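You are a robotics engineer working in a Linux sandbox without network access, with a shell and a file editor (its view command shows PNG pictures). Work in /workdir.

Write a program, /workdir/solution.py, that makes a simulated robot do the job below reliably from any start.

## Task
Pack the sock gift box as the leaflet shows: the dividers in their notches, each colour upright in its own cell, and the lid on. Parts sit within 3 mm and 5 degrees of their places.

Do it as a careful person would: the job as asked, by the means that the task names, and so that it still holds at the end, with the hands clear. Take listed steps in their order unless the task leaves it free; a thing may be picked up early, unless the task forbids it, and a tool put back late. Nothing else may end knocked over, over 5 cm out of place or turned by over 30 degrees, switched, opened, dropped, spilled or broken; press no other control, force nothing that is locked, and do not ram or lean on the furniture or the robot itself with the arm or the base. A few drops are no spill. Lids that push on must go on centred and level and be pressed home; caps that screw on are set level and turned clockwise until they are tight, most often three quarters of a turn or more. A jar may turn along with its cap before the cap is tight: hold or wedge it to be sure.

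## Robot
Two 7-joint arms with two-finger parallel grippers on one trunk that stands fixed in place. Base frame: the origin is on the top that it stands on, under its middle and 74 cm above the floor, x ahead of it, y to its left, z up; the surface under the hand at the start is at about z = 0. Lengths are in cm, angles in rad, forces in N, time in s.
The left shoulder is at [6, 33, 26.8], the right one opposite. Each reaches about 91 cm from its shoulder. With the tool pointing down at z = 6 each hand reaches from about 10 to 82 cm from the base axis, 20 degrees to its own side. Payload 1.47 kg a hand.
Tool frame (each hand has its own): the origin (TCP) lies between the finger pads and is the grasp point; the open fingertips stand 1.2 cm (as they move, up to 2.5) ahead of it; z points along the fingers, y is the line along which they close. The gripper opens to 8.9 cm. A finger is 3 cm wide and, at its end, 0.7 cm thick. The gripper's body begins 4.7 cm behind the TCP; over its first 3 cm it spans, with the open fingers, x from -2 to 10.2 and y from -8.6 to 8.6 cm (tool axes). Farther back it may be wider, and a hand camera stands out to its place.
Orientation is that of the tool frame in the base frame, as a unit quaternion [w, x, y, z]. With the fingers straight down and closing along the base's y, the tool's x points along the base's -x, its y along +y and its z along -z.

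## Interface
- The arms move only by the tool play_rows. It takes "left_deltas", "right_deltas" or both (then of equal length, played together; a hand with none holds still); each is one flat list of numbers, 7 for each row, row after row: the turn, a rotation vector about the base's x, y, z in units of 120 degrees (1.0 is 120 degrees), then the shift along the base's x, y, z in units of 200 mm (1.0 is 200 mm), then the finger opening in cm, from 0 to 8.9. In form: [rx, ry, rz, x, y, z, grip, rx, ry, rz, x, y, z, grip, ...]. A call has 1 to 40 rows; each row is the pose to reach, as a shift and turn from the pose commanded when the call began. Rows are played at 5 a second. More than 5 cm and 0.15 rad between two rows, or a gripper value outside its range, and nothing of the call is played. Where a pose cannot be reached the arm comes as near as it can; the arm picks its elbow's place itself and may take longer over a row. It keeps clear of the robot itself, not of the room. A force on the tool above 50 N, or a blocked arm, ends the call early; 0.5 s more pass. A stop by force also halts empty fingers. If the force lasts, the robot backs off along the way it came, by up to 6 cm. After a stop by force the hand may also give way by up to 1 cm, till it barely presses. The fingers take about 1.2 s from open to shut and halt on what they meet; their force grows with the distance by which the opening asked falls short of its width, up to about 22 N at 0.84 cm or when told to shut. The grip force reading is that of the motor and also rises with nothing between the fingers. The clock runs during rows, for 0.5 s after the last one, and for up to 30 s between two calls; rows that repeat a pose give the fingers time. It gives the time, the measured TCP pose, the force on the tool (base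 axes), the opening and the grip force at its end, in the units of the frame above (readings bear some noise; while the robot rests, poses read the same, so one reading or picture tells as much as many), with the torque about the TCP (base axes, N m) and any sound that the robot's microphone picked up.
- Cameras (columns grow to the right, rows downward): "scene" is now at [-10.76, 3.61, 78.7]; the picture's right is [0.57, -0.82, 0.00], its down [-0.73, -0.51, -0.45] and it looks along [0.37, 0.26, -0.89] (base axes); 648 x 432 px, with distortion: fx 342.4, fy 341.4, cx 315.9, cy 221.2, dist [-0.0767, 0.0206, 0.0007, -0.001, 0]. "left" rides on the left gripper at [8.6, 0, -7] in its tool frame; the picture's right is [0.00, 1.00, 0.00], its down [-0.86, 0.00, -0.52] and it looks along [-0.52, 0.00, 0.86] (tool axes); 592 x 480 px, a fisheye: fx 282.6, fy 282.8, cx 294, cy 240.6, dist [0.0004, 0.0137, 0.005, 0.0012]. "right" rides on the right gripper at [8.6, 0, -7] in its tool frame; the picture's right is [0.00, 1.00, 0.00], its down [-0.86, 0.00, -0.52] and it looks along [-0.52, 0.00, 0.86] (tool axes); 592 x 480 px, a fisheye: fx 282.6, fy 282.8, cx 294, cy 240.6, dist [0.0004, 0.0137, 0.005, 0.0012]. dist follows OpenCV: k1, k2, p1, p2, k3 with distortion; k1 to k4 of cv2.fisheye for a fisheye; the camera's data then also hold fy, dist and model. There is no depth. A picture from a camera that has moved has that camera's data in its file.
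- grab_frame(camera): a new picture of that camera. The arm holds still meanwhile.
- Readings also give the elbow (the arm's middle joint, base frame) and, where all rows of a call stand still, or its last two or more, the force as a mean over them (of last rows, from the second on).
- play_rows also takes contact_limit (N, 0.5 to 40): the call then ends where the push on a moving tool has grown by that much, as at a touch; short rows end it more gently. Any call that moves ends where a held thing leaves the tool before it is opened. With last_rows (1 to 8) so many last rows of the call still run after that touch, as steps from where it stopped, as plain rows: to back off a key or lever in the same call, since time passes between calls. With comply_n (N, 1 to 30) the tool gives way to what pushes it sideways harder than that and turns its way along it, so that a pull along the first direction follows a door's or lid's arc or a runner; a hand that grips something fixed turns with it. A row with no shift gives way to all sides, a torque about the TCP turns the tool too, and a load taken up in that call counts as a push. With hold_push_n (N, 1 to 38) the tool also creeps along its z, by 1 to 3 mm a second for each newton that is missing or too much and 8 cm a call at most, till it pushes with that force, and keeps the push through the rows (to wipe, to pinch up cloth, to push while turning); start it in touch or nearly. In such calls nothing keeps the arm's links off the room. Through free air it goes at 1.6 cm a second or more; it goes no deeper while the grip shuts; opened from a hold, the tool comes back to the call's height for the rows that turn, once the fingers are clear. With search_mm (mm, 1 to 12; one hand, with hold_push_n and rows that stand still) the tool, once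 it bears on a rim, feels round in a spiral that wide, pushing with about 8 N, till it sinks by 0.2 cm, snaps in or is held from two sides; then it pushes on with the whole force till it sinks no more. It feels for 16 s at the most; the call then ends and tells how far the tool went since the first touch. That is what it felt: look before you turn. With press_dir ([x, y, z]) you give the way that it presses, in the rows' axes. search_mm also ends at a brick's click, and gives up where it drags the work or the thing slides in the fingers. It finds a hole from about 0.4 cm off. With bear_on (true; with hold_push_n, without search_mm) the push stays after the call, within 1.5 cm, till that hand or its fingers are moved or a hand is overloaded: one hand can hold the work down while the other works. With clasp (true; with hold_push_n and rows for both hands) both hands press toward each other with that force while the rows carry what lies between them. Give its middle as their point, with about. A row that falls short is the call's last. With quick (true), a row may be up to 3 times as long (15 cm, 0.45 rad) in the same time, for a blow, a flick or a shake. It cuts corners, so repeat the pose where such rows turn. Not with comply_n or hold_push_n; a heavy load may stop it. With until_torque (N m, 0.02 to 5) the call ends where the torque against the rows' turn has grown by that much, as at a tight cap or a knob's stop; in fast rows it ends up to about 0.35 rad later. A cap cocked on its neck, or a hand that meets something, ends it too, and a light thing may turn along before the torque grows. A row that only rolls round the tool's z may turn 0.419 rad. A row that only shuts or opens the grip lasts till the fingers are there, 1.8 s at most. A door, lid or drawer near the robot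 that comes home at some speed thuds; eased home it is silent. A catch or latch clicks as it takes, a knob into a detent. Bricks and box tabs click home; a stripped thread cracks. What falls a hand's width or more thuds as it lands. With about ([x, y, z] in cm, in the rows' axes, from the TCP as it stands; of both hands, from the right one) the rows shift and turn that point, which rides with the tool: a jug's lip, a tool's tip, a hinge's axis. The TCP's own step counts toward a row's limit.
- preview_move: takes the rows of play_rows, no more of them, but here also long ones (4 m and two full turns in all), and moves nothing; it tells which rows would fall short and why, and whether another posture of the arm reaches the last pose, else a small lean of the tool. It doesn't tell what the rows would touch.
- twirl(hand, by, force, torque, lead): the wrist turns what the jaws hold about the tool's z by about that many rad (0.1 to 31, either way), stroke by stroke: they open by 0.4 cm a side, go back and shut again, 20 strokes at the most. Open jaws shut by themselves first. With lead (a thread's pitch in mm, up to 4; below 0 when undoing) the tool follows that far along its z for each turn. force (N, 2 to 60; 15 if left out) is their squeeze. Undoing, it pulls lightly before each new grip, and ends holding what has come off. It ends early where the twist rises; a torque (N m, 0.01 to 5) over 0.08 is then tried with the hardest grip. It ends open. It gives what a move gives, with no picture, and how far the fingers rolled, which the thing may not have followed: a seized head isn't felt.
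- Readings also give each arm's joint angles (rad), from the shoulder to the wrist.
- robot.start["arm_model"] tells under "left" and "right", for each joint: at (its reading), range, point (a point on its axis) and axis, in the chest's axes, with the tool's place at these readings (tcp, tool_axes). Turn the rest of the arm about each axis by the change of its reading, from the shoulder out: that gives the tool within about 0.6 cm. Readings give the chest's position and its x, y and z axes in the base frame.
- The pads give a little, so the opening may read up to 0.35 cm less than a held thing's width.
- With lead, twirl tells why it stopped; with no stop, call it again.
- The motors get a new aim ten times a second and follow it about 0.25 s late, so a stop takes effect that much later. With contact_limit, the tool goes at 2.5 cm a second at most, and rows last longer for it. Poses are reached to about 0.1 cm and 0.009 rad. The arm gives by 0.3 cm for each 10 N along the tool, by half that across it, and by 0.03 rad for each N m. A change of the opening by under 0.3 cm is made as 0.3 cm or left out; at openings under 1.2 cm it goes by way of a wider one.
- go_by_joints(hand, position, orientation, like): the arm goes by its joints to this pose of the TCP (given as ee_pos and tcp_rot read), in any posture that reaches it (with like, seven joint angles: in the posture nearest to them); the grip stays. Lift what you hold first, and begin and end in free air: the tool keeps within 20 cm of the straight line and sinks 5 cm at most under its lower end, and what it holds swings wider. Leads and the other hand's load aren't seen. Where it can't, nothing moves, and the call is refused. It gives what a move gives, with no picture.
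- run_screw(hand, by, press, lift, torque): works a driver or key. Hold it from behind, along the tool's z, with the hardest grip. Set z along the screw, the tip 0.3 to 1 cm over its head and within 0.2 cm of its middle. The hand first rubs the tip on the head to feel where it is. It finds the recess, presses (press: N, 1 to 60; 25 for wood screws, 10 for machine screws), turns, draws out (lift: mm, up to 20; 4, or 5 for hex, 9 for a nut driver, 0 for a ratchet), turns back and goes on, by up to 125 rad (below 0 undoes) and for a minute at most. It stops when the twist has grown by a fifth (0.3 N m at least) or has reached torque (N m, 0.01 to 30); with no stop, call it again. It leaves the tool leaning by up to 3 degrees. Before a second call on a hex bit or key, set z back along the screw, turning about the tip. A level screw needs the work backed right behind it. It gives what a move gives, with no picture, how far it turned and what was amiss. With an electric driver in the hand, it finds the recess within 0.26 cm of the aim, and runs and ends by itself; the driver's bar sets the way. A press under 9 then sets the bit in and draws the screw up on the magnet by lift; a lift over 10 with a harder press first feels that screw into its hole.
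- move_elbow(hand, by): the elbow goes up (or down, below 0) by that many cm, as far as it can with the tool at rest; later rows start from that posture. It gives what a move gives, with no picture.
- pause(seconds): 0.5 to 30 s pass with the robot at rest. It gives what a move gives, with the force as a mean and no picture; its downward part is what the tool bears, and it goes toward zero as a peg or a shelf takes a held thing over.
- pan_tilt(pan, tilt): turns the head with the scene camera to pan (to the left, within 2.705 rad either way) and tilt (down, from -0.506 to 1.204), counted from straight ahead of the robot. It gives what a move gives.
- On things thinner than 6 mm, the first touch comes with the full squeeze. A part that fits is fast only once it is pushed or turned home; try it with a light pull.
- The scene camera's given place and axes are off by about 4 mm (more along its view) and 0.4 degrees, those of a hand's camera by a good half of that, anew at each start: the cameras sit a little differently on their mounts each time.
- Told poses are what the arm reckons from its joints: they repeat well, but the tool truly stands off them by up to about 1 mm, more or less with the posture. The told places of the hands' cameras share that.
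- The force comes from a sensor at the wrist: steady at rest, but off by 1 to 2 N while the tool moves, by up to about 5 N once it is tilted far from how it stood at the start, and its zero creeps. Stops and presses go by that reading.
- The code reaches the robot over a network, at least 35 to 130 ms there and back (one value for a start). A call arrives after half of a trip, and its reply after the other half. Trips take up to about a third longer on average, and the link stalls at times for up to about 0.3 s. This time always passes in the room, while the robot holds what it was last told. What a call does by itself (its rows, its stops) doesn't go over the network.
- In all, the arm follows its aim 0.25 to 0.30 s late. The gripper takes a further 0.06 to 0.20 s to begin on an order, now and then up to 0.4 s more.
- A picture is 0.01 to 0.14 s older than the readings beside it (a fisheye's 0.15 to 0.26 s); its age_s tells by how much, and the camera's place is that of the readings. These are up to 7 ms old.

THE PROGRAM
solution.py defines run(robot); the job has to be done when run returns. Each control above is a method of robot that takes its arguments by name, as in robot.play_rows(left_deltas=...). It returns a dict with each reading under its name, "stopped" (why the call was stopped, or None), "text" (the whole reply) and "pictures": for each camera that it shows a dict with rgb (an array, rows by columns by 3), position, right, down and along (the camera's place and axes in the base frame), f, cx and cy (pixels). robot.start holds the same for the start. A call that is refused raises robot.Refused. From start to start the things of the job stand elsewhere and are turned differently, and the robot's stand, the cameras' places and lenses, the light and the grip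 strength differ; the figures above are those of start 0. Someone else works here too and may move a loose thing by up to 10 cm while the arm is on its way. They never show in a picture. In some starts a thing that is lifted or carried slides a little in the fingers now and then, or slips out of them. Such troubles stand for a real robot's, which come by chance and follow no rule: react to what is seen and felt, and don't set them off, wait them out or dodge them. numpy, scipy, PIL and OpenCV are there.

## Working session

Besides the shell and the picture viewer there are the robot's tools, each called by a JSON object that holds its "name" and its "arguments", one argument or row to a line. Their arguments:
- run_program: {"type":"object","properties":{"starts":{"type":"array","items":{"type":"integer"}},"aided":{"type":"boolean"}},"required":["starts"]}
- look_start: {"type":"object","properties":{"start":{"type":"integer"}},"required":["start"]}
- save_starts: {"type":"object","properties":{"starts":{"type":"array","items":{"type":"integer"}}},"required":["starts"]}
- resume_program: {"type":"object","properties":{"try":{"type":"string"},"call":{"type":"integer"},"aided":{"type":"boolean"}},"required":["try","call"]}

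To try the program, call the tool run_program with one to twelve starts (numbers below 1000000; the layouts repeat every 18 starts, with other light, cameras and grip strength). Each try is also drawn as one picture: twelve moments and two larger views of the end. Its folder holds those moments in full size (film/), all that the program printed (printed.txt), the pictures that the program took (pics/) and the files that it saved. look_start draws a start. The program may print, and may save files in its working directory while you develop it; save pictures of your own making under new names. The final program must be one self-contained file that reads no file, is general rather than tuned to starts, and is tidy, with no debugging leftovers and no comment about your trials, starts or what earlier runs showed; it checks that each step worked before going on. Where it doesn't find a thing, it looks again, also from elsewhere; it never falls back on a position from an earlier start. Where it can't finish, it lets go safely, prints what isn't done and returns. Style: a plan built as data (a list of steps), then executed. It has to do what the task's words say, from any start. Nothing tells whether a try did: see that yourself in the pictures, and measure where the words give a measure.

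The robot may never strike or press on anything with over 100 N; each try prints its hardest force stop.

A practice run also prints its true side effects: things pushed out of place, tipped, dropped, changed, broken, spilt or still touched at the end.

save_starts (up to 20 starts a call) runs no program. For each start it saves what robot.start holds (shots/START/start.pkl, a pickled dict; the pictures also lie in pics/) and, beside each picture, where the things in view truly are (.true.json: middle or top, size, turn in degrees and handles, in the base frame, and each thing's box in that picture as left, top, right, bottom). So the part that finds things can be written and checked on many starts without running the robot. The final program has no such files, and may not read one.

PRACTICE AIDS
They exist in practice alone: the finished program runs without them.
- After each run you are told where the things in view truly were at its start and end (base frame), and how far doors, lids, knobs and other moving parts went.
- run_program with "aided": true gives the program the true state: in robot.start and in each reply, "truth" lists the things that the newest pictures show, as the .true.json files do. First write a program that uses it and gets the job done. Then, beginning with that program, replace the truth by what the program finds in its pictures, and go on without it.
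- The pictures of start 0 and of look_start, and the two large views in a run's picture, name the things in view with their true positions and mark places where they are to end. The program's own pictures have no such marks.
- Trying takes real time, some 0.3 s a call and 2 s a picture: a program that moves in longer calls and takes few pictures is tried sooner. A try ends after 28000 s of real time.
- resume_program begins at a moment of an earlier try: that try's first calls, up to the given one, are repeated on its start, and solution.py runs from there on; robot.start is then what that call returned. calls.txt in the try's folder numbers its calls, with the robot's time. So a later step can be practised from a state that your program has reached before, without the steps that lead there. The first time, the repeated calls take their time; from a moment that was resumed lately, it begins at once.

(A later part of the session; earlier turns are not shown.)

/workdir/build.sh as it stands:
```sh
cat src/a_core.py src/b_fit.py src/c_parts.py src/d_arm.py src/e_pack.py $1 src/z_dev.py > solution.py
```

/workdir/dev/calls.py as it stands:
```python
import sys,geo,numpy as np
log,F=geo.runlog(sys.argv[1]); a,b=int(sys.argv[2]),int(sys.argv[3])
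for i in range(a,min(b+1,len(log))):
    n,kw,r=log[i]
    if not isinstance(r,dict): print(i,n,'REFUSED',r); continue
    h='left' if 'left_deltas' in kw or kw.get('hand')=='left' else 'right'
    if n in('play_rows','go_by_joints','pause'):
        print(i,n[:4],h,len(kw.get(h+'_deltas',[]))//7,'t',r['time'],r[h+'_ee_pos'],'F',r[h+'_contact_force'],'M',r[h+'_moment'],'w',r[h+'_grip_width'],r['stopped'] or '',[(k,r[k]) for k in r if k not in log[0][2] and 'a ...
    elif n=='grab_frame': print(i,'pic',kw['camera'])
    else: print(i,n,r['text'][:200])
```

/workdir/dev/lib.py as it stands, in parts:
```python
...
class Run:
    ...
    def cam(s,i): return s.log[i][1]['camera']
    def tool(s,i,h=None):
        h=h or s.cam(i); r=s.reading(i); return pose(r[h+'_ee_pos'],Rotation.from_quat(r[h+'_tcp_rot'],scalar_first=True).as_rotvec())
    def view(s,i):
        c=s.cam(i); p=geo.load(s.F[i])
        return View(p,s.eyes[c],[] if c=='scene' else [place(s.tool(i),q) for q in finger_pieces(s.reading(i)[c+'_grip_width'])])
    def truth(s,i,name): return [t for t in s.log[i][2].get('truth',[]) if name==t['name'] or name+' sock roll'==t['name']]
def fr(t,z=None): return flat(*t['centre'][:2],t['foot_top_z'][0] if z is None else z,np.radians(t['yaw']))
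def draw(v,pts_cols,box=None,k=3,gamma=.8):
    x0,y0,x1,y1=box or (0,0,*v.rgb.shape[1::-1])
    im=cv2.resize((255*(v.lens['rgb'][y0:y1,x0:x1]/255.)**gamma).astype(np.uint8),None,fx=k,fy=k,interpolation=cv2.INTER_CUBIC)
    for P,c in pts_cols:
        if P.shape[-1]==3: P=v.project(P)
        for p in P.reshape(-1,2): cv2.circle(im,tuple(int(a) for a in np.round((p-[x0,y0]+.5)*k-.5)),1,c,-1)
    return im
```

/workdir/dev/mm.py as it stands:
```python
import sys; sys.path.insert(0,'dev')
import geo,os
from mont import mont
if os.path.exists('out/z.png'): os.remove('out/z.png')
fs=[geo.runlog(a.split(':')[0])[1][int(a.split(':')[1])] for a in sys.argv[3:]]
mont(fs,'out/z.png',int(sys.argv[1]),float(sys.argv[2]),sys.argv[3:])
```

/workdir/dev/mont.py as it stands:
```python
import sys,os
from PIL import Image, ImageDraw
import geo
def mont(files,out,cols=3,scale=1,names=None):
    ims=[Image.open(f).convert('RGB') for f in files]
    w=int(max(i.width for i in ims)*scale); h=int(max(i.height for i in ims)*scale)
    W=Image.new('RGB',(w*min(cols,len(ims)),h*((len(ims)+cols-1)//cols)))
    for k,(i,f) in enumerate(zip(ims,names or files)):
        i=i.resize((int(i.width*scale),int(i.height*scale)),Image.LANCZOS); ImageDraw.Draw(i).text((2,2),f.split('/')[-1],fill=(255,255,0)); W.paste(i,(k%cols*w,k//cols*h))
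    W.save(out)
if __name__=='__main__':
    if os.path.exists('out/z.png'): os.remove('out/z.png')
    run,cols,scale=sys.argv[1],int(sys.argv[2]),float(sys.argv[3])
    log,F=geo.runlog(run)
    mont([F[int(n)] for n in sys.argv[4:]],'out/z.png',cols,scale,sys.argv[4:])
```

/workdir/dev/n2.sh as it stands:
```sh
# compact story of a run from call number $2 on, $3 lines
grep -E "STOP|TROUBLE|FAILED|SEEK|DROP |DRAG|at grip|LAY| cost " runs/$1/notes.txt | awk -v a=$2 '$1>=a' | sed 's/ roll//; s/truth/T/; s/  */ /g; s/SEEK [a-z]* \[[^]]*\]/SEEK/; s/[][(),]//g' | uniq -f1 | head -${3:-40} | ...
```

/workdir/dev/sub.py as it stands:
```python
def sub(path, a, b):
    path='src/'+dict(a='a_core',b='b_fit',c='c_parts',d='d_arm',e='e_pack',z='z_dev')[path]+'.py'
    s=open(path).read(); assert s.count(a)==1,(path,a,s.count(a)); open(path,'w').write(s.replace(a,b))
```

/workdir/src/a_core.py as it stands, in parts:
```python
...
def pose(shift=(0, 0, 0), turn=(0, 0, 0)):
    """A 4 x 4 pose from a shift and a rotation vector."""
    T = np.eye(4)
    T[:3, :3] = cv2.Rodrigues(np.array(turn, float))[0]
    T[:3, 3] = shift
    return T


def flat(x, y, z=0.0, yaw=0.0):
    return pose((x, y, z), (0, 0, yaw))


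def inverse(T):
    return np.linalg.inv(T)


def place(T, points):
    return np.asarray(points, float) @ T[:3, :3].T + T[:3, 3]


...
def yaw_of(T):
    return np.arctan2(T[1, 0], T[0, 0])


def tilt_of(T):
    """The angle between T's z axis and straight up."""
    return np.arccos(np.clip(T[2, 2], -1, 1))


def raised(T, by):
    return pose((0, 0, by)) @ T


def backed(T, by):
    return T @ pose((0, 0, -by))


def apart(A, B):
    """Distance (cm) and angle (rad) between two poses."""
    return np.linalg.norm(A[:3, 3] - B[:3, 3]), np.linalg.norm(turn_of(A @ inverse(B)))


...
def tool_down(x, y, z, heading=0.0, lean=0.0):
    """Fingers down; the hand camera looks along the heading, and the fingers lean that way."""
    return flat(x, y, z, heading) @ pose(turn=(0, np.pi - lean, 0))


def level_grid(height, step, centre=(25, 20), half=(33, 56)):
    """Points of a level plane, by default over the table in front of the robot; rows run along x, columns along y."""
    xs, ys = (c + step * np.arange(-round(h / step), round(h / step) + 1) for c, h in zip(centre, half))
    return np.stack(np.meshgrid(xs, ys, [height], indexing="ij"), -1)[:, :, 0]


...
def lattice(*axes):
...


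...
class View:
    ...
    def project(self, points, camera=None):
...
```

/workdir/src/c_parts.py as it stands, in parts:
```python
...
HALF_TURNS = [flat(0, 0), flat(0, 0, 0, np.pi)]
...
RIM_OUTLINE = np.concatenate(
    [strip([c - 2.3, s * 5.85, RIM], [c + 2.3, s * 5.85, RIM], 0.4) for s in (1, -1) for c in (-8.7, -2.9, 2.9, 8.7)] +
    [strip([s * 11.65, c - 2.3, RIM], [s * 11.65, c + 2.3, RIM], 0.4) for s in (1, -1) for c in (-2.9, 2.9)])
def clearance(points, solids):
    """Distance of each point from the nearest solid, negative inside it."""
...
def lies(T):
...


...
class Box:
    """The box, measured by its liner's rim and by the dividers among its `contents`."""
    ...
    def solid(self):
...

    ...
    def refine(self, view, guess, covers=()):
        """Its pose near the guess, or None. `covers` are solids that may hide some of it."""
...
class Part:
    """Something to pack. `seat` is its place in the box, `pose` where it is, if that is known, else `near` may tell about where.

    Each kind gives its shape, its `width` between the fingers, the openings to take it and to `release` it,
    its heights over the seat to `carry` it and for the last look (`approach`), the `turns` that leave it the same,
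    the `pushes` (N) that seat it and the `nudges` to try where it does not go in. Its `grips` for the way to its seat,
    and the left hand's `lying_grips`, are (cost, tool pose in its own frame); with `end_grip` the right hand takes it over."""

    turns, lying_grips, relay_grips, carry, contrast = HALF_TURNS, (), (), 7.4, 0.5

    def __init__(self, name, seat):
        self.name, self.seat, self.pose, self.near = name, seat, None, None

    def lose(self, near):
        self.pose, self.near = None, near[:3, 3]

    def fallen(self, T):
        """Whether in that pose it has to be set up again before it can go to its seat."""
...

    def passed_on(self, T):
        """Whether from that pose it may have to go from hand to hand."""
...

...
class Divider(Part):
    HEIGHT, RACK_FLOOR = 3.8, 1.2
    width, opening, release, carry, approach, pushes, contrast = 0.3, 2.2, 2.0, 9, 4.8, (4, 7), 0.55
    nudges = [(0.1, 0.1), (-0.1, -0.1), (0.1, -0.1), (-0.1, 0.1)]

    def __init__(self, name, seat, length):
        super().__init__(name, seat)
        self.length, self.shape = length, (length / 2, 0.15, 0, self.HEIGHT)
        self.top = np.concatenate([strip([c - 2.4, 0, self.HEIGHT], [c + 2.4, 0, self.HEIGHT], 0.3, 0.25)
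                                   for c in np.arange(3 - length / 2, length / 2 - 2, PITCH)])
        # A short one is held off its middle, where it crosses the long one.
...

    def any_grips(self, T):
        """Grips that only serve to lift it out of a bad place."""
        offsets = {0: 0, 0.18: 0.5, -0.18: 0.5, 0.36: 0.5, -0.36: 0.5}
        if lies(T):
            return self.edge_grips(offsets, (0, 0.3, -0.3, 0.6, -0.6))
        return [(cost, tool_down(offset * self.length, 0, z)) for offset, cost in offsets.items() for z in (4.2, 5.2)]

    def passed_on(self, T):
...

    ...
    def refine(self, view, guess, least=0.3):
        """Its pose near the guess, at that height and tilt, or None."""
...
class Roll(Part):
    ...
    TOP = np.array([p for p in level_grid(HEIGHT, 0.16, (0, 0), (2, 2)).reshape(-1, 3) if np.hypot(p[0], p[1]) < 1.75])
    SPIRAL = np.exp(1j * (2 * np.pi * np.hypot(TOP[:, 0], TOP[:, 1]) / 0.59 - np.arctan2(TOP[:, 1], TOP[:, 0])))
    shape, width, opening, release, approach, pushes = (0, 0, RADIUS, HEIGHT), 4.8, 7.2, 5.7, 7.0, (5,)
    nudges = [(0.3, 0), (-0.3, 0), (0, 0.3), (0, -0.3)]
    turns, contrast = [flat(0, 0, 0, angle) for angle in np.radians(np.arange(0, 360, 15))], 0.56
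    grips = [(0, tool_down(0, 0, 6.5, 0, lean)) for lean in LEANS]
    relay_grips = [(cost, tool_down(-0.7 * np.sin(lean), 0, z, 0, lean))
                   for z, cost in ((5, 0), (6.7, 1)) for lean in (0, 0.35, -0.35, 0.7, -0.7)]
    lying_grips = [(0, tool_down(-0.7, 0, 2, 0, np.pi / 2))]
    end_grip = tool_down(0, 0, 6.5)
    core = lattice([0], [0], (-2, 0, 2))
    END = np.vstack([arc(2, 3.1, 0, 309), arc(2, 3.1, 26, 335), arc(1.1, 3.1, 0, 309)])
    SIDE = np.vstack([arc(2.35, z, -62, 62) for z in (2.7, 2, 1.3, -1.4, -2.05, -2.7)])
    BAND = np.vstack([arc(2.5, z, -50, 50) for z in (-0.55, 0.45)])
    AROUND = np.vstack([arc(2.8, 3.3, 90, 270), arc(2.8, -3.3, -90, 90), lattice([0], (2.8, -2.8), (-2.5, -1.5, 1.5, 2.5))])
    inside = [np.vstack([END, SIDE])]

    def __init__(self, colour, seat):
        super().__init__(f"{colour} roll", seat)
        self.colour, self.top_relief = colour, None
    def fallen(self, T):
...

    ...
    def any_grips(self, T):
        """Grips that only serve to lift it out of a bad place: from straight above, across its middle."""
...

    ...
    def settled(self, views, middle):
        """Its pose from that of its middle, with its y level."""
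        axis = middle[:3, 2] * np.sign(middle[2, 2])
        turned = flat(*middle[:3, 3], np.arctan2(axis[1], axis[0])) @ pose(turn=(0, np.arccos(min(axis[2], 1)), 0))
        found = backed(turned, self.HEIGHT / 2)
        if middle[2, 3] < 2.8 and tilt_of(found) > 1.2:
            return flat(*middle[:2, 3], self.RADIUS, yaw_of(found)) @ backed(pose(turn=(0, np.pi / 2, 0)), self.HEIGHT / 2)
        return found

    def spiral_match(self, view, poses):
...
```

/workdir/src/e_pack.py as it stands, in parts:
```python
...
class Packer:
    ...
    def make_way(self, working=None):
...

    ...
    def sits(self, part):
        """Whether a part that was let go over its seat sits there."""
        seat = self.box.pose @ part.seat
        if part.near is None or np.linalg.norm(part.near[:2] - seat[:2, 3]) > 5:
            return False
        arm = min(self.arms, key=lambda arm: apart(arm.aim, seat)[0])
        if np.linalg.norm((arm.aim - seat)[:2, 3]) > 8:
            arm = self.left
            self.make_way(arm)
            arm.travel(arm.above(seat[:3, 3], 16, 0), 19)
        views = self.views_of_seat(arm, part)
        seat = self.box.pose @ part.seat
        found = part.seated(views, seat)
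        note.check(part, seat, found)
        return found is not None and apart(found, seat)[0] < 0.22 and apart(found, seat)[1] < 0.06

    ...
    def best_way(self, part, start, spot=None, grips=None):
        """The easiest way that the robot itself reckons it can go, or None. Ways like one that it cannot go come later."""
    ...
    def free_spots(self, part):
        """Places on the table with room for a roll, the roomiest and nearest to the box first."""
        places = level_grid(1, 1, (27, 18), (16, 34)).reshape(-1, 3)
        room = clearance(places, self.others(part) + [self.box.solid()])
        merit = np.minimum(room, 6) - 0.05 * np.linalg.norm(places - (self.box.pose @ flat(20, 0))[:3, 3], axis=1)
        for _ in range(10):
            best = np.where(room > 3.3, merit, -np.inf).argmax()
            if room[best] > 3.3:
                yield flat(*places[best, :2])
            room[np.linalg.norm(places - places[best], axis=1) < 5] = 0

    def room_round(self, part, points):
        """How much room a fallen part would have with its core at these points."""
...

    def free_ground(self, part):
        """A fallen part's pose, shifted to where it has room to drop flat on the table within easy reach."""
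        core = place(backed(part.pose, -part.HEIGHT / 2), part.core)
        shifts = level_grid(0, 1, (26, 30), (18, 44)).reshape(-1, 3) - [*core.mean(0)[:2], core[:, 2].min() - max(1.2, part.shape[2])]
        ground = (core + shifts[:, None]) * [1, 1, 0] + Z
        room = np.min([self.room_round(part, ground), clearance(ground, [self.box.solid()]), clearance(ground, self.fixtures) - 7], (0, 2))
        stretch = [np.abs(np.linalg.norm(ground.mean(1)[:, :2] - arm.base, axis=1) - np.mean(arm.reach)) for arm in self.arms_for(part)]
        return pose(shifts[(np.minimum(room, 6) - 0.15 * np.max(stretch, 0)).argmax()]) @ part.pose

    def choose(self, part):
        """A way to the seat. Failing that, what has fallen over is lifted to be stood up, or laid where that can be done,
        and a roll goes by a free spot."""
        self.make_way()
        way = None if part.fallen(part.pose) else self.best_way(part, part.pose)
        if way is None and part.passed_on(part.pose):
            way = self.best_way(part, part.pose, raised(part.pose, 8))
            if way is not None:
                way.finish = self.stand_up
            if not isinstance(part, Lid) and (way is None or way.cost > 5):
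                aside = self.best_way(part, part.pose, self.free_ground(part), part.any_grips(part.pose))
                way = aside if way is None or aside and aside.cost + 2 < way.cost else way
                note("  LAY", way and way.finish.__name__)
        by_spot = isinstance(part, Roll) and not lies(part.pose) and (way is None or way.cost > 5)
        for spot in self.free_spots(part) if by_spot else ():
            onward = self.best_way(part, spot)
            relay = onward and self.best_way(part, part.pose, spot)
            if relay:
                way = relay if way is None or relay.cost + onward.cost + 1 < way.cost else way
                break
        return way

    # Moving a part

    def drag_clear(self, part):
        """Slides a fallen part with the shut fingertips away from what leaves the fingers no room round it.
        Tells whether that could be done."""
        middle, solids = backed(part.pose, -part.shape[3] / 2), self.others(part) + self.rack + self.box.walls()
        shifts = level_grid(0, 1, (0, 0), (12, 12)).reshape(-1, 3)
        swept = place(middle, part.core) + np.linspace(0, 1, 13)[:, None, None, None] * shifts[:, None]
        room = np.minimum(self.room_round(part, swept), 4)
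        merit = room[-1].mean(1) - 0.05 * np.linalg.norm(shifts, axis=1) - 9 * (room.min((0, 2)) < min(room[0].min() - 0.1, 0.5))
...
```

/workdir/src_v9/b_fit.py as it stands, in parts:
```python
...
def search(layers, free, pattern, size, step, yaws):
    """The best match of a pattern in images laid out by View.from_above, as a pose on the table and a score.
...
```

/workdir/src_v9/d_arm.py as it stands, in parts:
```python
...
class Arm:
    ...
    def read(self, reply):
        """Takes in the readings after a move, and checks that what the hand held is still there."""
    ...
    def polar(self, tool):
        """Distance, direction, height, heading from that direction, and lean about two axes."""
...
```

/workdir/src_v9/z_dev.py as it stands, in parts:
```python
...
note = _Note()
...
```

```bash
cd /workdir; python dev/calls.py 38_80 326 331 | cut -c1-260; python dev/calls.py 38_80 403 406| cut -c1-260; python dev/calls.py 38_72 435 442| cut -c1-200; grep -c "LAY relay" runs/038_start8[134]/notes.txt; sh dev/n2.sh 038_start83 0 70 | grep -v SEEK; python dev/mm.py 2 0.7 38_80:309 38_80:323
```

```text
326 preview_move every row is in reach
327 preview_move every row is in reach
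328 preview_move every row is in reach
329 preview_move every row is in reach
330 play right 36 t 689.7 [22.8, 28.36, 17.23] F [-1.9, -0.3, 0.0] M [0.08, -0.17, 0.01] w 7.16 stopped in row 34 (left hand): the arm was blocked (arm near the other arm); the commanded pose is now the measured one [('stops so far', 1), ('stopped in row 34 (l
331 paus right 0 t 691.8 [23.37, 28.21, 17.33] F [0.7, -0.8, -0.4] M [0.13, 0.07, 0.0] w 7.16  [('stops so far', 1)]
403 preview_move every row is in reach
404 play left 18 t 882.4 [21.34, 30.66, 17.05] F [0.1, -0.2, -0.4] M [0.02, 0.0, -0.03] w 7.16  [('stops so far', 2)]
405 play left 10 t 885.0 [21.36, 30.67, 13.34] F [-0.1, -0.3, 0.1] M [0.06, -0.02, -0.03] w 7.16  [('stops so far', 2)]
406 play left 9 t 885.8 [21.37, 30.67, 13.35] F [0.0, -0.3, 0.0] M [0.06, -0.01, -0.03] w 7.16  [('left hand out of reach, approached as far as the arm can', "row 1 (row 1: the arm would meet the robot's body; short by 0.5 cm and 0.0 rad)"), ('stops so far', 2
435 preview_move every row is in reach
436 play left 28 t 900.4 [10.15, 20.54, 17.02] F [0.0, 0.1, -0.2] M [-0.02, -0.01, 0.0] w 7.16  
437 play left 19 t 904.8 [10.13, 20.56, 9.0] F [-0.1, 0.0, -0.1] M [-0.01, -0.01, 0.0] w 7.16  
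438 play left 9 t 907.2 [10.16, 20.55, 5.47] F [0.0, 0.1, -0.1] M [-0.02, 0.0, 0.0] w 7.16  
439 play left 7 t 909.1 [10.28, 21.18, 3.09] F [-0.1, 0.1, -0.2] M [-0.01, -0.03, 0.0] w 7.16  
440 play left 3 t 911.3 [10.28, 21.18, 3.09] F [-0.2, 0.1, -0.2] M [-0.03, -0.03, 0.0] w 0.0  
441 play left 3 t 912.7 [10.28, 21.18, 3.09] F [-0.2, 0.1, -0.1] M [-0.03, -0.03, 0.0] w 0.4  
442 play left 3 t 914.2 [10.28, 21.18, 3.08] F [-0.1, 0.1, -0.1] M [-0.02, -0.03, -0.01] w 1.48  
runs/038_start81/notes.txt:0
runs/038_start83/notes.txt:0
runs/038_start84/notes.txt:1
34 long divider left cost 0.2 
66 short divider left cost 0.0 
122 short divider left cost 0.0 after 1
152 short divider left cost 0.0 
209 short divider left cost 0.0 after 1
263 short divider left cost 0.0 
318 short divider left cost 0.0 
374 short divider left cost 0.0 after 1
430 short divider left cost 0.0 after 1
486 short divider left cost 0.0 after 1
518 short divider left cost 0.5 after 1
576 short divider left cost 0.5 after 1
635 short divider left cost 0.4 after 2
694 short divider left cost 0.5 after 2
753 short divider left cost 0.4 after 2
808 short divider left cost 0.6 
864 short divider left cost 0.7 
898 red right cost 1.2 
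901 TROUBLE the red is not where it was
919 red right cost 1.2 
927 DROP red 1 5 37.4 8.16 14.24
928 TROUBLE the red slipped from the fingers
950 red right cost 1.2 after 3
972 orange right cost 1.6 after 1
995 yellow left cost 1.9 after 1
1020 green right cost 1.1 after 3
1041 white right cost 1.2 
1049 DROP white 1 5 23.32 24.32 14.31
1050 TROUBLE the white slipped from the fingers
1084 white right cost 1.2 
1086 white right cost 0.1 relay 
1102 white right cost 1.2 
1124 blue left cost 2.7 after 1
1132 DROP blue 1 1 36.94 16.05 14.29
1133 TROUBLE the blue slipped from the fingers
1153 blue right cost 3.1 
1175 pink right cost 1.8 
1197 purple right cost 1.8 
1205 DROP purple 1 3 26.33 8.54 14.33
1206 TROUBLE the purple slipped from the fingers
```

View /workdir/out/z.png

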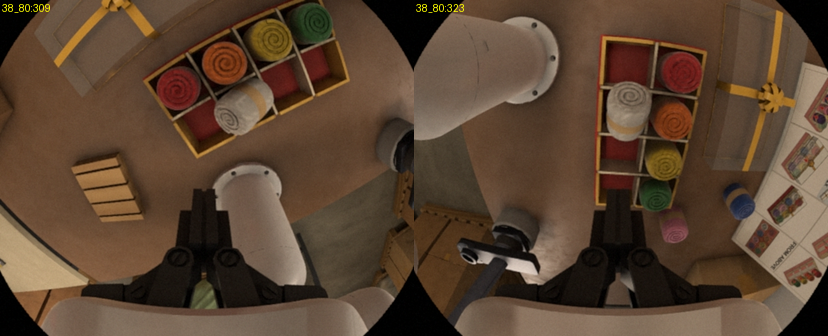

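```bash
cd /workdir; awk '$1>=30 && $1<=265' runs/038_start83/notes.txt | sed 's/  */ /g' | cut -c1-150 | head -90
```

```text
31 top 1.00
31 top 1.00
31 top 1.00
31 top 1.00
34 long divider left cost 0.2 
38 top 1.00
46 box [1.00] [ 0.02 -0.02]
47 box [0.63] [-0.07 0.19]
47 support 0.76
47 in hand [ 0.12 -0. -0.05] 0.2 err [0.01 0.03 0.06] tilt 0 vs 0.3
54 DRAW [ 2. -0.5]
59 box [1.00] [ 0.23 -0.03]
61 box [0.67] [-0.03 0.2 ]
61 support 0.76
61 check (([0. , 0.04, 0.15]), 'err [-0.02 0.13 0.15] tilt 0 vs 0.4')
66 short divider left cost 0.0 
70 top 1.00
78 box [0.98] [-0.01 0.06]
79 box [0.48] [-0.04 0.15]
79 support 0.76
79 in hand [-0.01 0. -0.07] -0.3 err [0.09 0.05 0.09] tilt 0 vs 0.3
90 box [1.00] [-0.06 -0.34]
91 box [0.40] [-0.04 0.15]
91 support 0.75
91 check (([ 0. , -0.06, 0.22]), 'err [0.09 0.07 0.22] tilt 0 vs 0.5')
104 seek 0.76 6194 [0.73 0.71 0.7 ]
104 support 0.83 False
104 SEEK short divider [25. 15.52 0.41] (([25. , 15.52, 2.31]), 0) truth []
117 seek 0.76 17417 [0.71 0.72 0.72 0.22 0.63 0.68]
117 support 0.85 False
117 SEEK short divider [25. 15.52 0.4 ] (([24.99, 15.52, 2.3 ]), 0) truth []
122 short divider left cost 0.0 after 1
126 top 1.00
133 box [0.97] [-0.03 0. ]
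134 box [0.40] [-0.07 0.19]
134 support 0.65
134 in hand [-0.03 0. -0.09] 0.7 err [0.05 0.02 0.11] tilt 1 vs 0.9
141 DRAW [0.5 0. ]
146 box [1.00] [-0.11 -0.49]
147 box [0.51] [-0.02 0.12]
147 support 0.77
147 check (([ 0. , -0.02, 0.07]), 'err [-0.05 0.07 0.07] tilt 0 vs 1.5')
152 short divider left cost 0.0 
156 top 1.00
164 box [1.00] [-0.01 0.02]
165 box [0.52] [0.03 0.14]
165 support 0.76
165 in hand [ 0.01 0.03 -0.1 ] 0.1 err [0.13 0.06 0.13] tilt 0 vs 0.2
172 DRAW [0.5 0. ]
177 box [1.00] [-0.16 -0.47]
178 box [0.48] [-0. 0.15]
178 support 0.75
178 check (([ 0. , -0.07, 0.23]), 'err [-0. 0.05 0.23] tilt 0 vs 0.5')
191 seek 0.75 5546 [0.69 0.7 0.72]
191 support 0.80 False
191 SEEK short divider [24.08 21.4 0.36] (([24.08, 21.4 , 2.26]), 0) truth []
204 seek 0.74 23429 [0.7 0.7 0.62 0.7 0.66 0.68]
204 support 0.87 False
204 SEEK short divider [24.06 21.39 0.35] (([24.06, 21.39, 2.25]), 0) truth []
209 short divider left cost 0.0 after 1
213 top 1.00
220 box [1.00] [-0. 0.06]
221 box [0.51] [0.02 0.12]
221 box [0.53] [0.01 0.12]
221 support 0.71
221 in hand [-0.09 0.02 -0.18] 0.1 err [0.13 0.04 0.14] tilt 0 vs 0.1
232 box [1.00] [-0.07 -0.47]
233 box [0.50] [0.01 0.15]
233 support 0.75
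233 check (([ 0. , -0.03, 0.22]), 'err [ 0.07 -0. 0.22] tilt 0 vs 0.5')
246 seek 0.73 4821 [0.71 0.7 0.67]
246 support 0.81 False
246 SEEK short divider [23.62 21.41 0.38] (([23.61, 21.41, 2.28]), 0) truth []
259 seek 0.74 24912 [0.72 0.69 0.68 0.61 0.34 0.68]
259 support 0.83 False
259 SEEK short divider [23.62 21.41 0.38] (([23.61, 21.41, 2.28]), 0) truth []
263 short divider left cost 0.0 
```

```bash
cd /workdir; grep -h calibrated runs/036_start83/notes.txt runs/038_start83/notes.txt | sed 's/  */ /g'; awk '$1>=40 && $1<=100' runs/036_start83/notes.txt | sed 's/  */ /g' | cut -c1-150 | head -30; cat > out/t.py <<'E'
exec(open('dev/lib.py').read())
ims=[]
for n,i in (('36_83',int(sys.argv[1])),('38_83',91)):
    R=Run(n); v=R.view(i); t=R.truth(i,'sock box')[0]; B=fr(t,0); print(R.cam(i),R.tool(i)[:3,3],t['centre'],t['yaw'],v.eye.mount)
    ims.append(draw(v,[(place(B,RIM_OUTLINE[:,0]),(0,255,0))],(170,60,420,330),3))
cv2.imwrite('out/z.png',np.hstack(ims)[...,::-1])
E
python dev/calls.py 36_83 80 92 | grep pic
```

```text
15 calibrated right [-2.42 -1.22 -0.03 0.24 -2.28 -0.47 0.02 0.04 0.03] [(309, 312), (288, 289), (278, 279), (261, 293)]
26 calibrated left [-1.04 0.36 -0.01 1.02 -0.16 1.36 0.01 -0. -0. ] [(312, 312), (288, 294), (283, 283), (288, 289)]
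28 calibrated head [ 0.15 -0.01 0. ] [ 0.09 -0.03 0.05 -0. 0. -0. ] 0.8878205128205128
15 calibrated right [-2.34 -1.13 -0.03 0.43 -2.31 -0.56 0.01 0.04 0.02] [(312, 312), (286, 288), (278, 279), (266, 293)]
26 calibrated left [-1.02 0.28 -0.01 0.38 -0.16 1.41 0.01 0.03 0.01] [(304, 312), (286, 294), (283, 283), (292, 293)]
28 calibrated head [ 0.12 -0. 0. ] [ 0.07 -0.03 0.05 -0. 0. -0. ] 0.8878205128205128
46 box [1.00] [-0.02 -0.03]
47 box [0.59] [-0.05 0.19]
47 support 0.80
47 in hand [0.12 0.02 0.02] 0.2 err [-0.02 0.1 0. ] tilt 0 vs 0.2
54 DRAW [ 2. -0.5]
59 box [0.99] [0.26 0.01]
61 box [0.62] [-0. 0.21]
61 support 0.75
61 check (([0. , 0.05, 0.14]), 'err [0.04 0.13 0.14] tilt 0 vs 0.3')
66 short divider left cost 0.0 
70 top 1.00
78 box [1.00] [0.01 0.03]
79 box [0.43] [-0.05 0.21]
79 box [0.44] [-0.05 0.21]
79 support 0.73
79 in hand [ 0. 0.05 -0.09] -0.2 err [0.07 0.02 0.06] tilt 0 vs 0.3
90 box [1.00] [-0.04 -0.29]
91 box [0.51] [-0.03 0.09]
91 support 0.75
91 check (([ 0. , -0.03, 0.19]), 'err [0.01 0.07 0.19] tilt 0 vs 0.5')
96 short divider left cost 0.0 
100 top 1.00
90 pic left
91 pic right
```

```bash
cd /workdir; cat > dev/chk.py <<'E'
import re,glob,sys,numpy as np
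for d in sorted(glob.glob('runs/'+sys.argv[1]+'*')):
    try: L=open(d+'/notes.txt').read().split('\n')
    except: continue
    out=[];sup=[]
    for i,l in enumerate(L):
        m=re.search(r'check \(\(\[(.*?)\]\)',l)
        if m and 'support' in L[i-1] and len(out)<4:
            v=[float(x) for x in m[1].split(',')]; out.append(v[2]); b=re.search(r'box \[(.*?)\]',L[i-2]); sup.append(b[1] if b and L[i-2].split()[0]==l.split()[0] else '-')
    cal=[re.findall(r'\((\d+), (\d+)\)',l) for l in L if 'calibrated right' in l]
    print(d[5:],out,' '.join(sup),cal and min(round(int(a)/int(b),2) for a,b in cal[-1]))
E
python dev/chk.py 036; python dev/chk.py 03[345]; python out/t.py 91
```

```text
036_start72 [0.06, 0.12, 0.14, 0.12] 0.85 0.70 0.70 0.82 0.98
036_start73 [0.08, 0.07, 0.12, 0.08] 0.88 0.81 0.86 0.92 1.0
036_start74 [-0.01, -0.02, -0.01, -0.03] 0.81 0.74 0.84 0.94 0.99
036_start75 [0.07, 0.14, 0.11, 0.1] 0.86 0.60 0.80 0.70 0.99
036_start76 [-0.01, 0.02, 0.01, 0.04] 0.80 0.76 0.83 0.89 0.86
036_start77 [0.06, 0.1, 0.11, 0.11] 0.75 0.77 0.84 0.92 0.99
036_start78 [-0.02, 0.02, 0.0, 0.03] 0.86 0.73 0.84 1.00 1.0
036_start79 [0.06, 0.03, 0.04, 0.05] 0.91 0.84 0.87 0.91 0.93
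036_start80 [0.04, 0.07, 0.06, 0.08] 0.86 0.79 0.84 0.91 0.97
036_start81 [0.01, 0.04, 0.02, 0.04] 0.89 0.85 0.87 0.91 0.99
036_start82 [-0.03, 0.02, 0.01, -0.0] 0.93 0.84 0.91 0.91 1.0
036_start83 [0.14, 0.19, 0.16, 0.15] 0.62 0.51 0.59 0.76 0.89
033_start62 [0.0, 0.09, 0.1, 0.17] 0.90 0.83 0.87 0.91 1.0
033_start63 [0.0, 0.03, 0.03, 0.03] 0.91 0.84 0.86 0.92 0.99
033_start64 [0.03, 0.07, 0.08, 0.07] 0.92 0.85 0.90 0.91 1.0
033_start65 [0.05, 0.12, 0.11, 0.12] 0.74 0.64 0.81 0.95 0.99
033_start66 [0.11, 0.14, 0.08, 0.09] 0.83 0.72 0.64 0.78 0.97
033_start67 [0.02, 0.06, 0.03, 0.05] 0.68 0.66 0.78 0.91 1.0
033_start68 [-0.03, 0.0, -0.01, -0.02] 0.79 0.76 0.82 0.93 0.99
033_start69 [0.06, 0.16, 0.14, 0.16] 0.67 0.74 0.76 0.86 1.0
033_start70 [-0.02, 0.02, -0.0, -0.0] 0.82 0.79 0.81 0.92 1.0
033_start71 [0.03, 0.06, 0.06, 0.07] 0.63 0.71 0.71 0.76 0.97
035_start62 [0.04, 0.1, 0.1, 0.14] 0.88 0.84 0.86 0.91 1.0
035_start63 [0.01, 0.04, 0.06, 0.08] 0.90 0.87 0.86 0.91 0.99
035_start67 [0.0, 0.04, 0.02, 0.05] 0.71 0.68 0.74 0.93 1.0
035_start69 [0.1, 0.16, 0.14, 0.18] 0.67 0.71 0.74 0.73 1.0
035_start70 [-0.02, 0.02, -0.0, -0.02] 0.71 0.78 0.79 0.92 0.99
035_start71 [0.02, 0.08, 0.1, 0.06] 0.62 0.76 0.66 0.72 0.96
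right [32.26 -6.01 16.01] [23.9, 21.2, 2.2] -80.0 [ 0.024 -0.228 -0.047  0.002  0.004  0.003]
right [32.15 -5.99 16.  ] [23.9, 21.2, 2.2] -81.0 [ 0.043 -0.231 -0.056  0.001  0.004  0.002]
```

View /workdir/out/z.png

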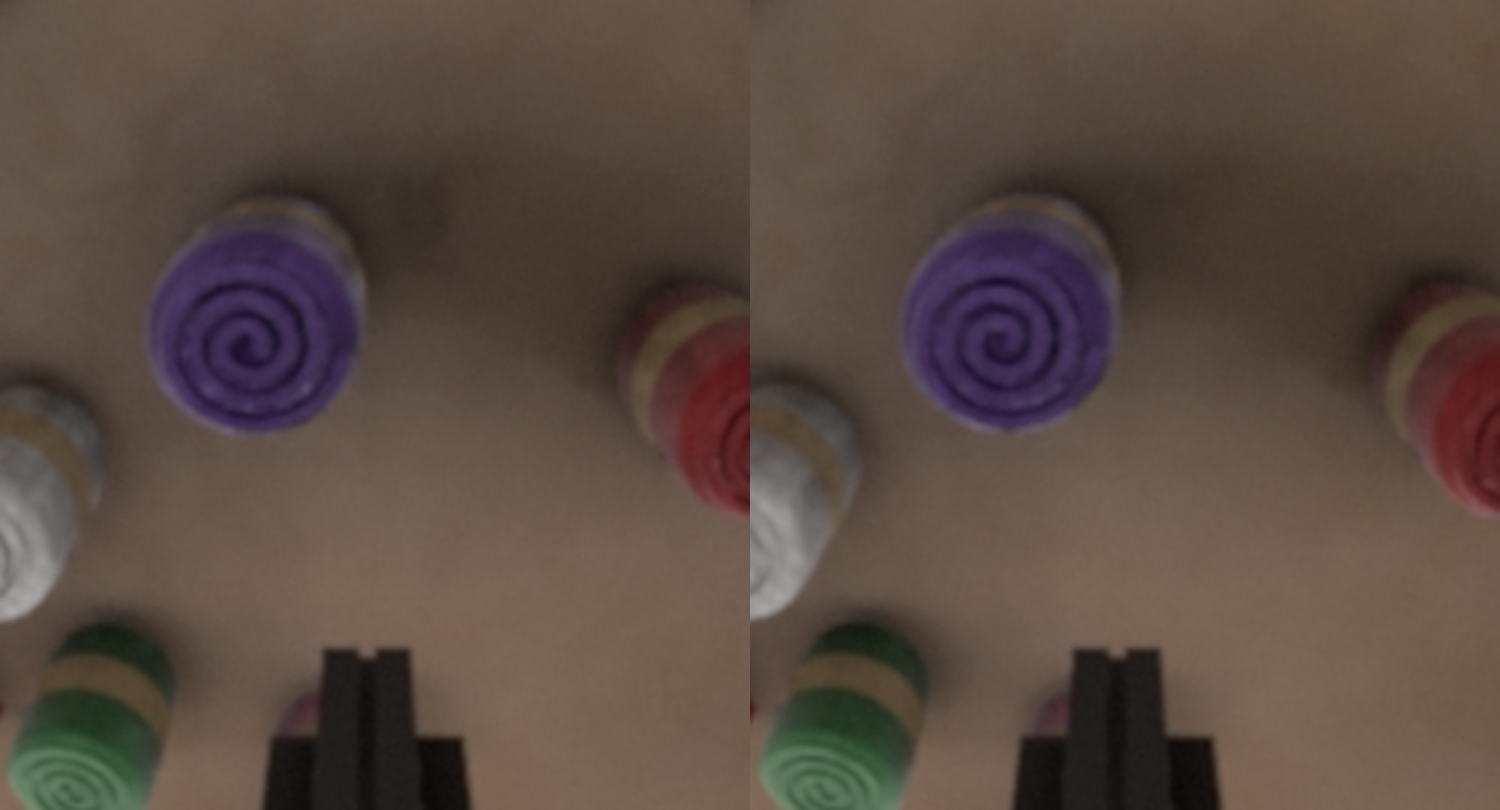

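```bash
cd /workdir; cat > out/t.py <<'E'
exec(open('dev/lib.py').read())
ims=[]
for n,i in (('38_83',91),('36_74',None)):
    R=Run(n)
    if i is None: i=[int(l.split()[0]) for l in open(R.dir+'/notes.txt') if 'check' in l][1]
    v=R.view(i); L=R.view(i-1); t=R.truth(i,'sock box')[0]; B=Box(); B.pose=B.refine(L,fr(t,0))
    top=place(B.pose@flat(5.8,0,.4,np.pi/2),Divider('',np.eye(4),11.9).top[:,0])
    u=v.project(place(B.pose,[[5,0,4]]))[0].astype(int); box=(u[0]-65,max(0,u[1]-60),u[0]+65,max(0,u[1]-60)+110)
    ims.append(np.vstack([draw(v,[],box,5),draw(v,[(place(B.pose,RIM_OUTLINE[:,0]),(0,255,0)),(top,(0,0,255))],box,5)]))
cv2.imwrite('out/z.png',np.hstack(ims)[...,::-1])
E
python out/t.py
```

```text
(no output)
```

View /workdir/out/z.png

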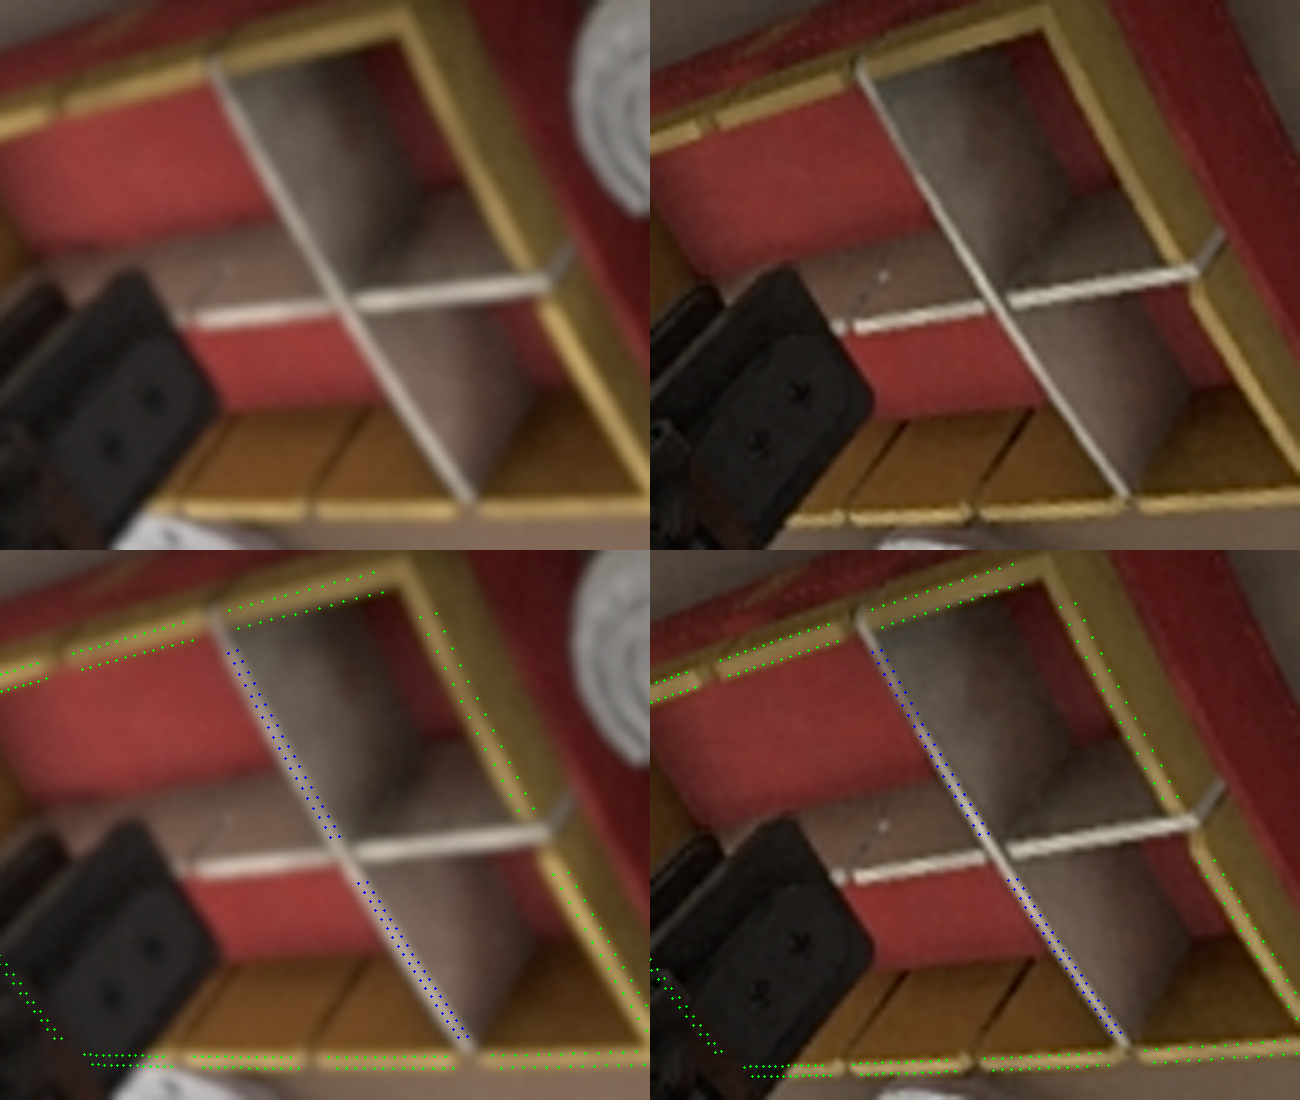

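```bash
cd /workdir; python - <<'E'
import re,glob,numpy as np,collections
best=collections.defaultdict(list); roll=[]; lid=[]; sup=collections.defaultdict(list)
for d in sorted(glob.glob('runs/0[23]*')):
    try: L=open(d+'/notes.txt').read().split('\n')
    except: continue
    for i,l in enumerate(L):
        m=re.search(r"check \(\(\[(.*?)\]\), 'err \[(.*?)\]",l)
        if not m: continue
        v=np.array([float(x) for x in m[1].split(',')]); e=np.array([float(x) for x in m[2].split()])
        if 'support' in L[i-1]:
            if abs(v[2]-e[2])<.06: best[d.split('start')[1]].append(np.linalg.norm(v))
            b=re.search(r'box \[(.*?)\]',L[i-2])
            if b and L[i-2].split()[0]==l.split()[0]: sup[d.split('start')[1]].append(float(b[1]))
        elif 'spiral' in L[i-1]: roll.append([np.linalg.norm(v),np.linalg.norm(e)])
        else: lid.append([np.linalg.norm(v),np.linalg.norm(e)])
print(len(best),sorted([(round(float(max(v)),2),k) for k,v in best.items()])[-14:])
print(sorted([(min(v),k) for k,v in sup.items()])[:8])
for a in roll,lid: print(len(a),np.percentile(a,[50,90,97,99],axis=0).T.round(2).tolist())
E
```

```text
64 [(0.13, '65'), (0.14, '66'), (0.14, '77'), (0.15, '31'), (0.16, '26'), (0.16, '41'), (0.16, '72'), (0.16, '75'), (0.17, '49'), (0.17, '52'), (0.18, '56'), (0.18, '62'), (0.18, '69'), (0.25, '83')]
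[(0.4, '83'), (0.57, '75'), (0.57, '84'), (0.62, '71'), (0.64, '65'), (0.64, '66'), (0.66, '67'), (0.67, '69')]
788 [[0.07, 0.14, 0.29, 0.5], [0.08, 0.16, 0.2, 0.32]]
45 [[0.06, 0.11, 0.13, 0.13], [0.1, 0.17, 0.18, 0.2]]
```

```bash
cd /workdir; python - <<'E'
exec(open('dev/sub.py').read())
s=open('src/e_pack.py').read()
a=s.index('    def free_ground(self, part):'); b=s.index('    # Moving a part')
new='''    def free_ground(self, part):
        """A fallen divider's pose, shifted to where it has room to drop flat on the table within easy reach."""
        core = place(backed(part.pose, -part.HEIGHT / 2), part.core)
        shifts = level_grid(0, 1, (26, 30), (18, 44)).reshape(-1, 3) - [*core.mean(0)[:2], core[:, 2].min() - 1.2]
        ground = (core + shifts[:, None]) * [1, 1, 0] + Z
        room = np.minimum(self.room_round(part, ground), clearance(ground, [self.box.solid()])).min(1)
        stretch = np.abs(np.linalg.norm(ground.mean(1)[:, :2] - self.left.base, axis=1) - np.mean(self.left.reach))
        return pose(shifts[(np.minimum(room, 6) - 0.15 * stretch).argmax()]) @ part.pose

    def way_from(self, part, start):
        """A way to the seat. Failing that, what has fallen over is lifted to be stood up."""
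        way = None if part.fallen(start) else self.best_way(part, start)
        if way is None and part.passed_on(start):
            way = self.best_way(part, start, raised(start, 8))
            if way is not None:
                way.finish = self.stand_up
        return way

    def way_by(self, part, spots, grips, toll):
        """A way to the first of the spots from which the part can go on, or None. Its cost is that of the whole detour."""
        for spot in spots:
            onward = self.way_from(part, spot)
            relay = onward and self.best_way(part, part.pose, spot, grips)
            if relay:
                relay.cost += onward.cost + toll
                return relay
        return None

    def detours(self, part):
        """A roll is stood on a free spot, or laid there so that the left hand can take it either way round.
        A fallen divider is laid where it has room."""
        if isinstance(part, Roll) and not lies(part.pose):
            yield self.way_by(part, self.free_spots(part), part.relay_grips, 1)
        if isinstance(part, Roll) and part.fallen(part.pose):
            spots = (part.lying(spot[:2, 3], self.left.polar(spot)[1] + self.left.twist + np.pi / 2) for spot in self.free_spots(part))
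            yield self.way_by(part, spots, part.aside_grips, 3)
        if isinstance(part, Divider) and part.passed_on(part.pose):
            yield self.best_way(part, part.pose, self.free_ground(part), [(cost + 2, grip) for cost, grip in part.any_grips(part.pose)])

    def choose(self, part):
        """The way from where the part is, unless that is awkward and a detour is easier."""
        self.make_way()
        way = self.way_from(part, part.pose)
        ways = [way, *self.detours(part)] if way is None or way.cost > 5 else [way]
        if len(ways) > 1: note("  LAY", [way and (round(float(way.cost), 1), way.finish.__name__) for way in ways])
        return min(filter(None, ways), key=lambda way: way.cost, default=None)

'''
open('src/e_pack.py','w').write(s[:a]+new+s[b:])
sub('e','''            best = np.where(room > 3.3, merit, -np.inf).argmax()
            if room[best] > 3.3:''','''            best = np.where(room > 4, merit, -np.inf).argmax()
            if room[best] > 4:''')
sub('e','apart(found, seat)[0] < 0.22 and','apart(found, seat)[0] < part.tolerance and')
sub('c','''    def any_grips(self, T):
        """Grips that only serve to lift it out of a bad place: from straight above, across its middle."""
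        middle, heading = place(T, self.HEIGHT / 2 * Z), np.arctan2(T[1, 2], T[0, 2])
        return [(2 * k, inverse(T) @ tool_down(*middle + up * Z, heading + turn)) for k, up in enumerate((0.7, 1.5, 2.3)) for turn in (0, np.pi)]
''','''    def lying(self, middle, heading):
        return flat(*middle, self.RADIUS, heading) @ backed(pose(turn=(0, np.pi / 2, 0)), self.HEIGHT / 2)
''')
sub('c','''        if middle[2, 3] < 2.8 and tilt_of(found) > 1.2:
            return flat(*middle[:2, 3], self.RADIUS, yaw_of(found)) @ backed(pose(turn=(0, np.pi / 2, 0)), self.HEIGHT / 2)
        return found
''','''        return self.lying(middle[:2, 3], heading) if middle[2, 3] < 2.8 and tilt_of(found) > 1.2 else found
''')
sub('c','''        turned = flat(*middle[:3, 3], np.arctan2(axis[1], axis[0])) @ pose(turn=(0, np.arccos(min(axis[2], 1)), 0))
        found = backed(turned, self.HEIGHT / 2)
''','''        heading = np.arctan2(axis[1], axis[0])
        found = flat(*middle[:3, 3], heading) @ backed(pose(turn=(0, np.arccos(min(axis[2], 1)), 0)), self.HEIGHT / 2)
''')
sub('c','''    lying_grips = [(0, tool_down(-0.7, 0, 2, 0, np.pi / 2))]
''','''    lying_grips = [(0, tool_down(-0.7, 0, 2, 0, np.pi / 2))]
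    aside_grips = [(z - 3.1 + 2 * (back - 0.7), backed(tool_down(0, 0, z, 0, side * lean), back))
                   for z, back, lean, side in lattice((3.1, 4.4), (0.7, 1.5), (0.8, 1.2, np.pi / 2), (1, -1))]
''')
sub('c','turns, lying_grips, relay_grips, carry, contrast = HALF_TURNS, (), (), 7.4, 0.5','turns, lying_grips, relay_grips, carry, contrast, tolerance = HALF_TURNS, (), (), 7.4, 0.5, 0.22')
sub('c','width, opening, release, carry, approach, pushes, contrast = 0.3, 2.2, 2.0, 9, 4.8, (4, 7), 0.55','width, opening, release, carry, approach, pushes, contrast, tolerance = 0.3, 2.2, 2.0, 9, 4.8, (4, 7), 0.55, 0.28')
E
sh dev/mk.sh "[(range(4,12),4,.05)]" 1300; grep -n "def room_round" -A5 src/e_pack.py
```

```text
350:    def room_round(self, part, points):
351-        """How much room a fallen part would have with its core at these points."""
352-        backdrop = on_map(self.backdrop, points.reshape(-1, 3)).reshape(points.shape[:-1])
353-        return np.minimum(clearance(points, self.others(part) + self.rack + self.box.walls()), backdrop) - part.shape[2]
354-
355-    def free_ground(self, part):
```

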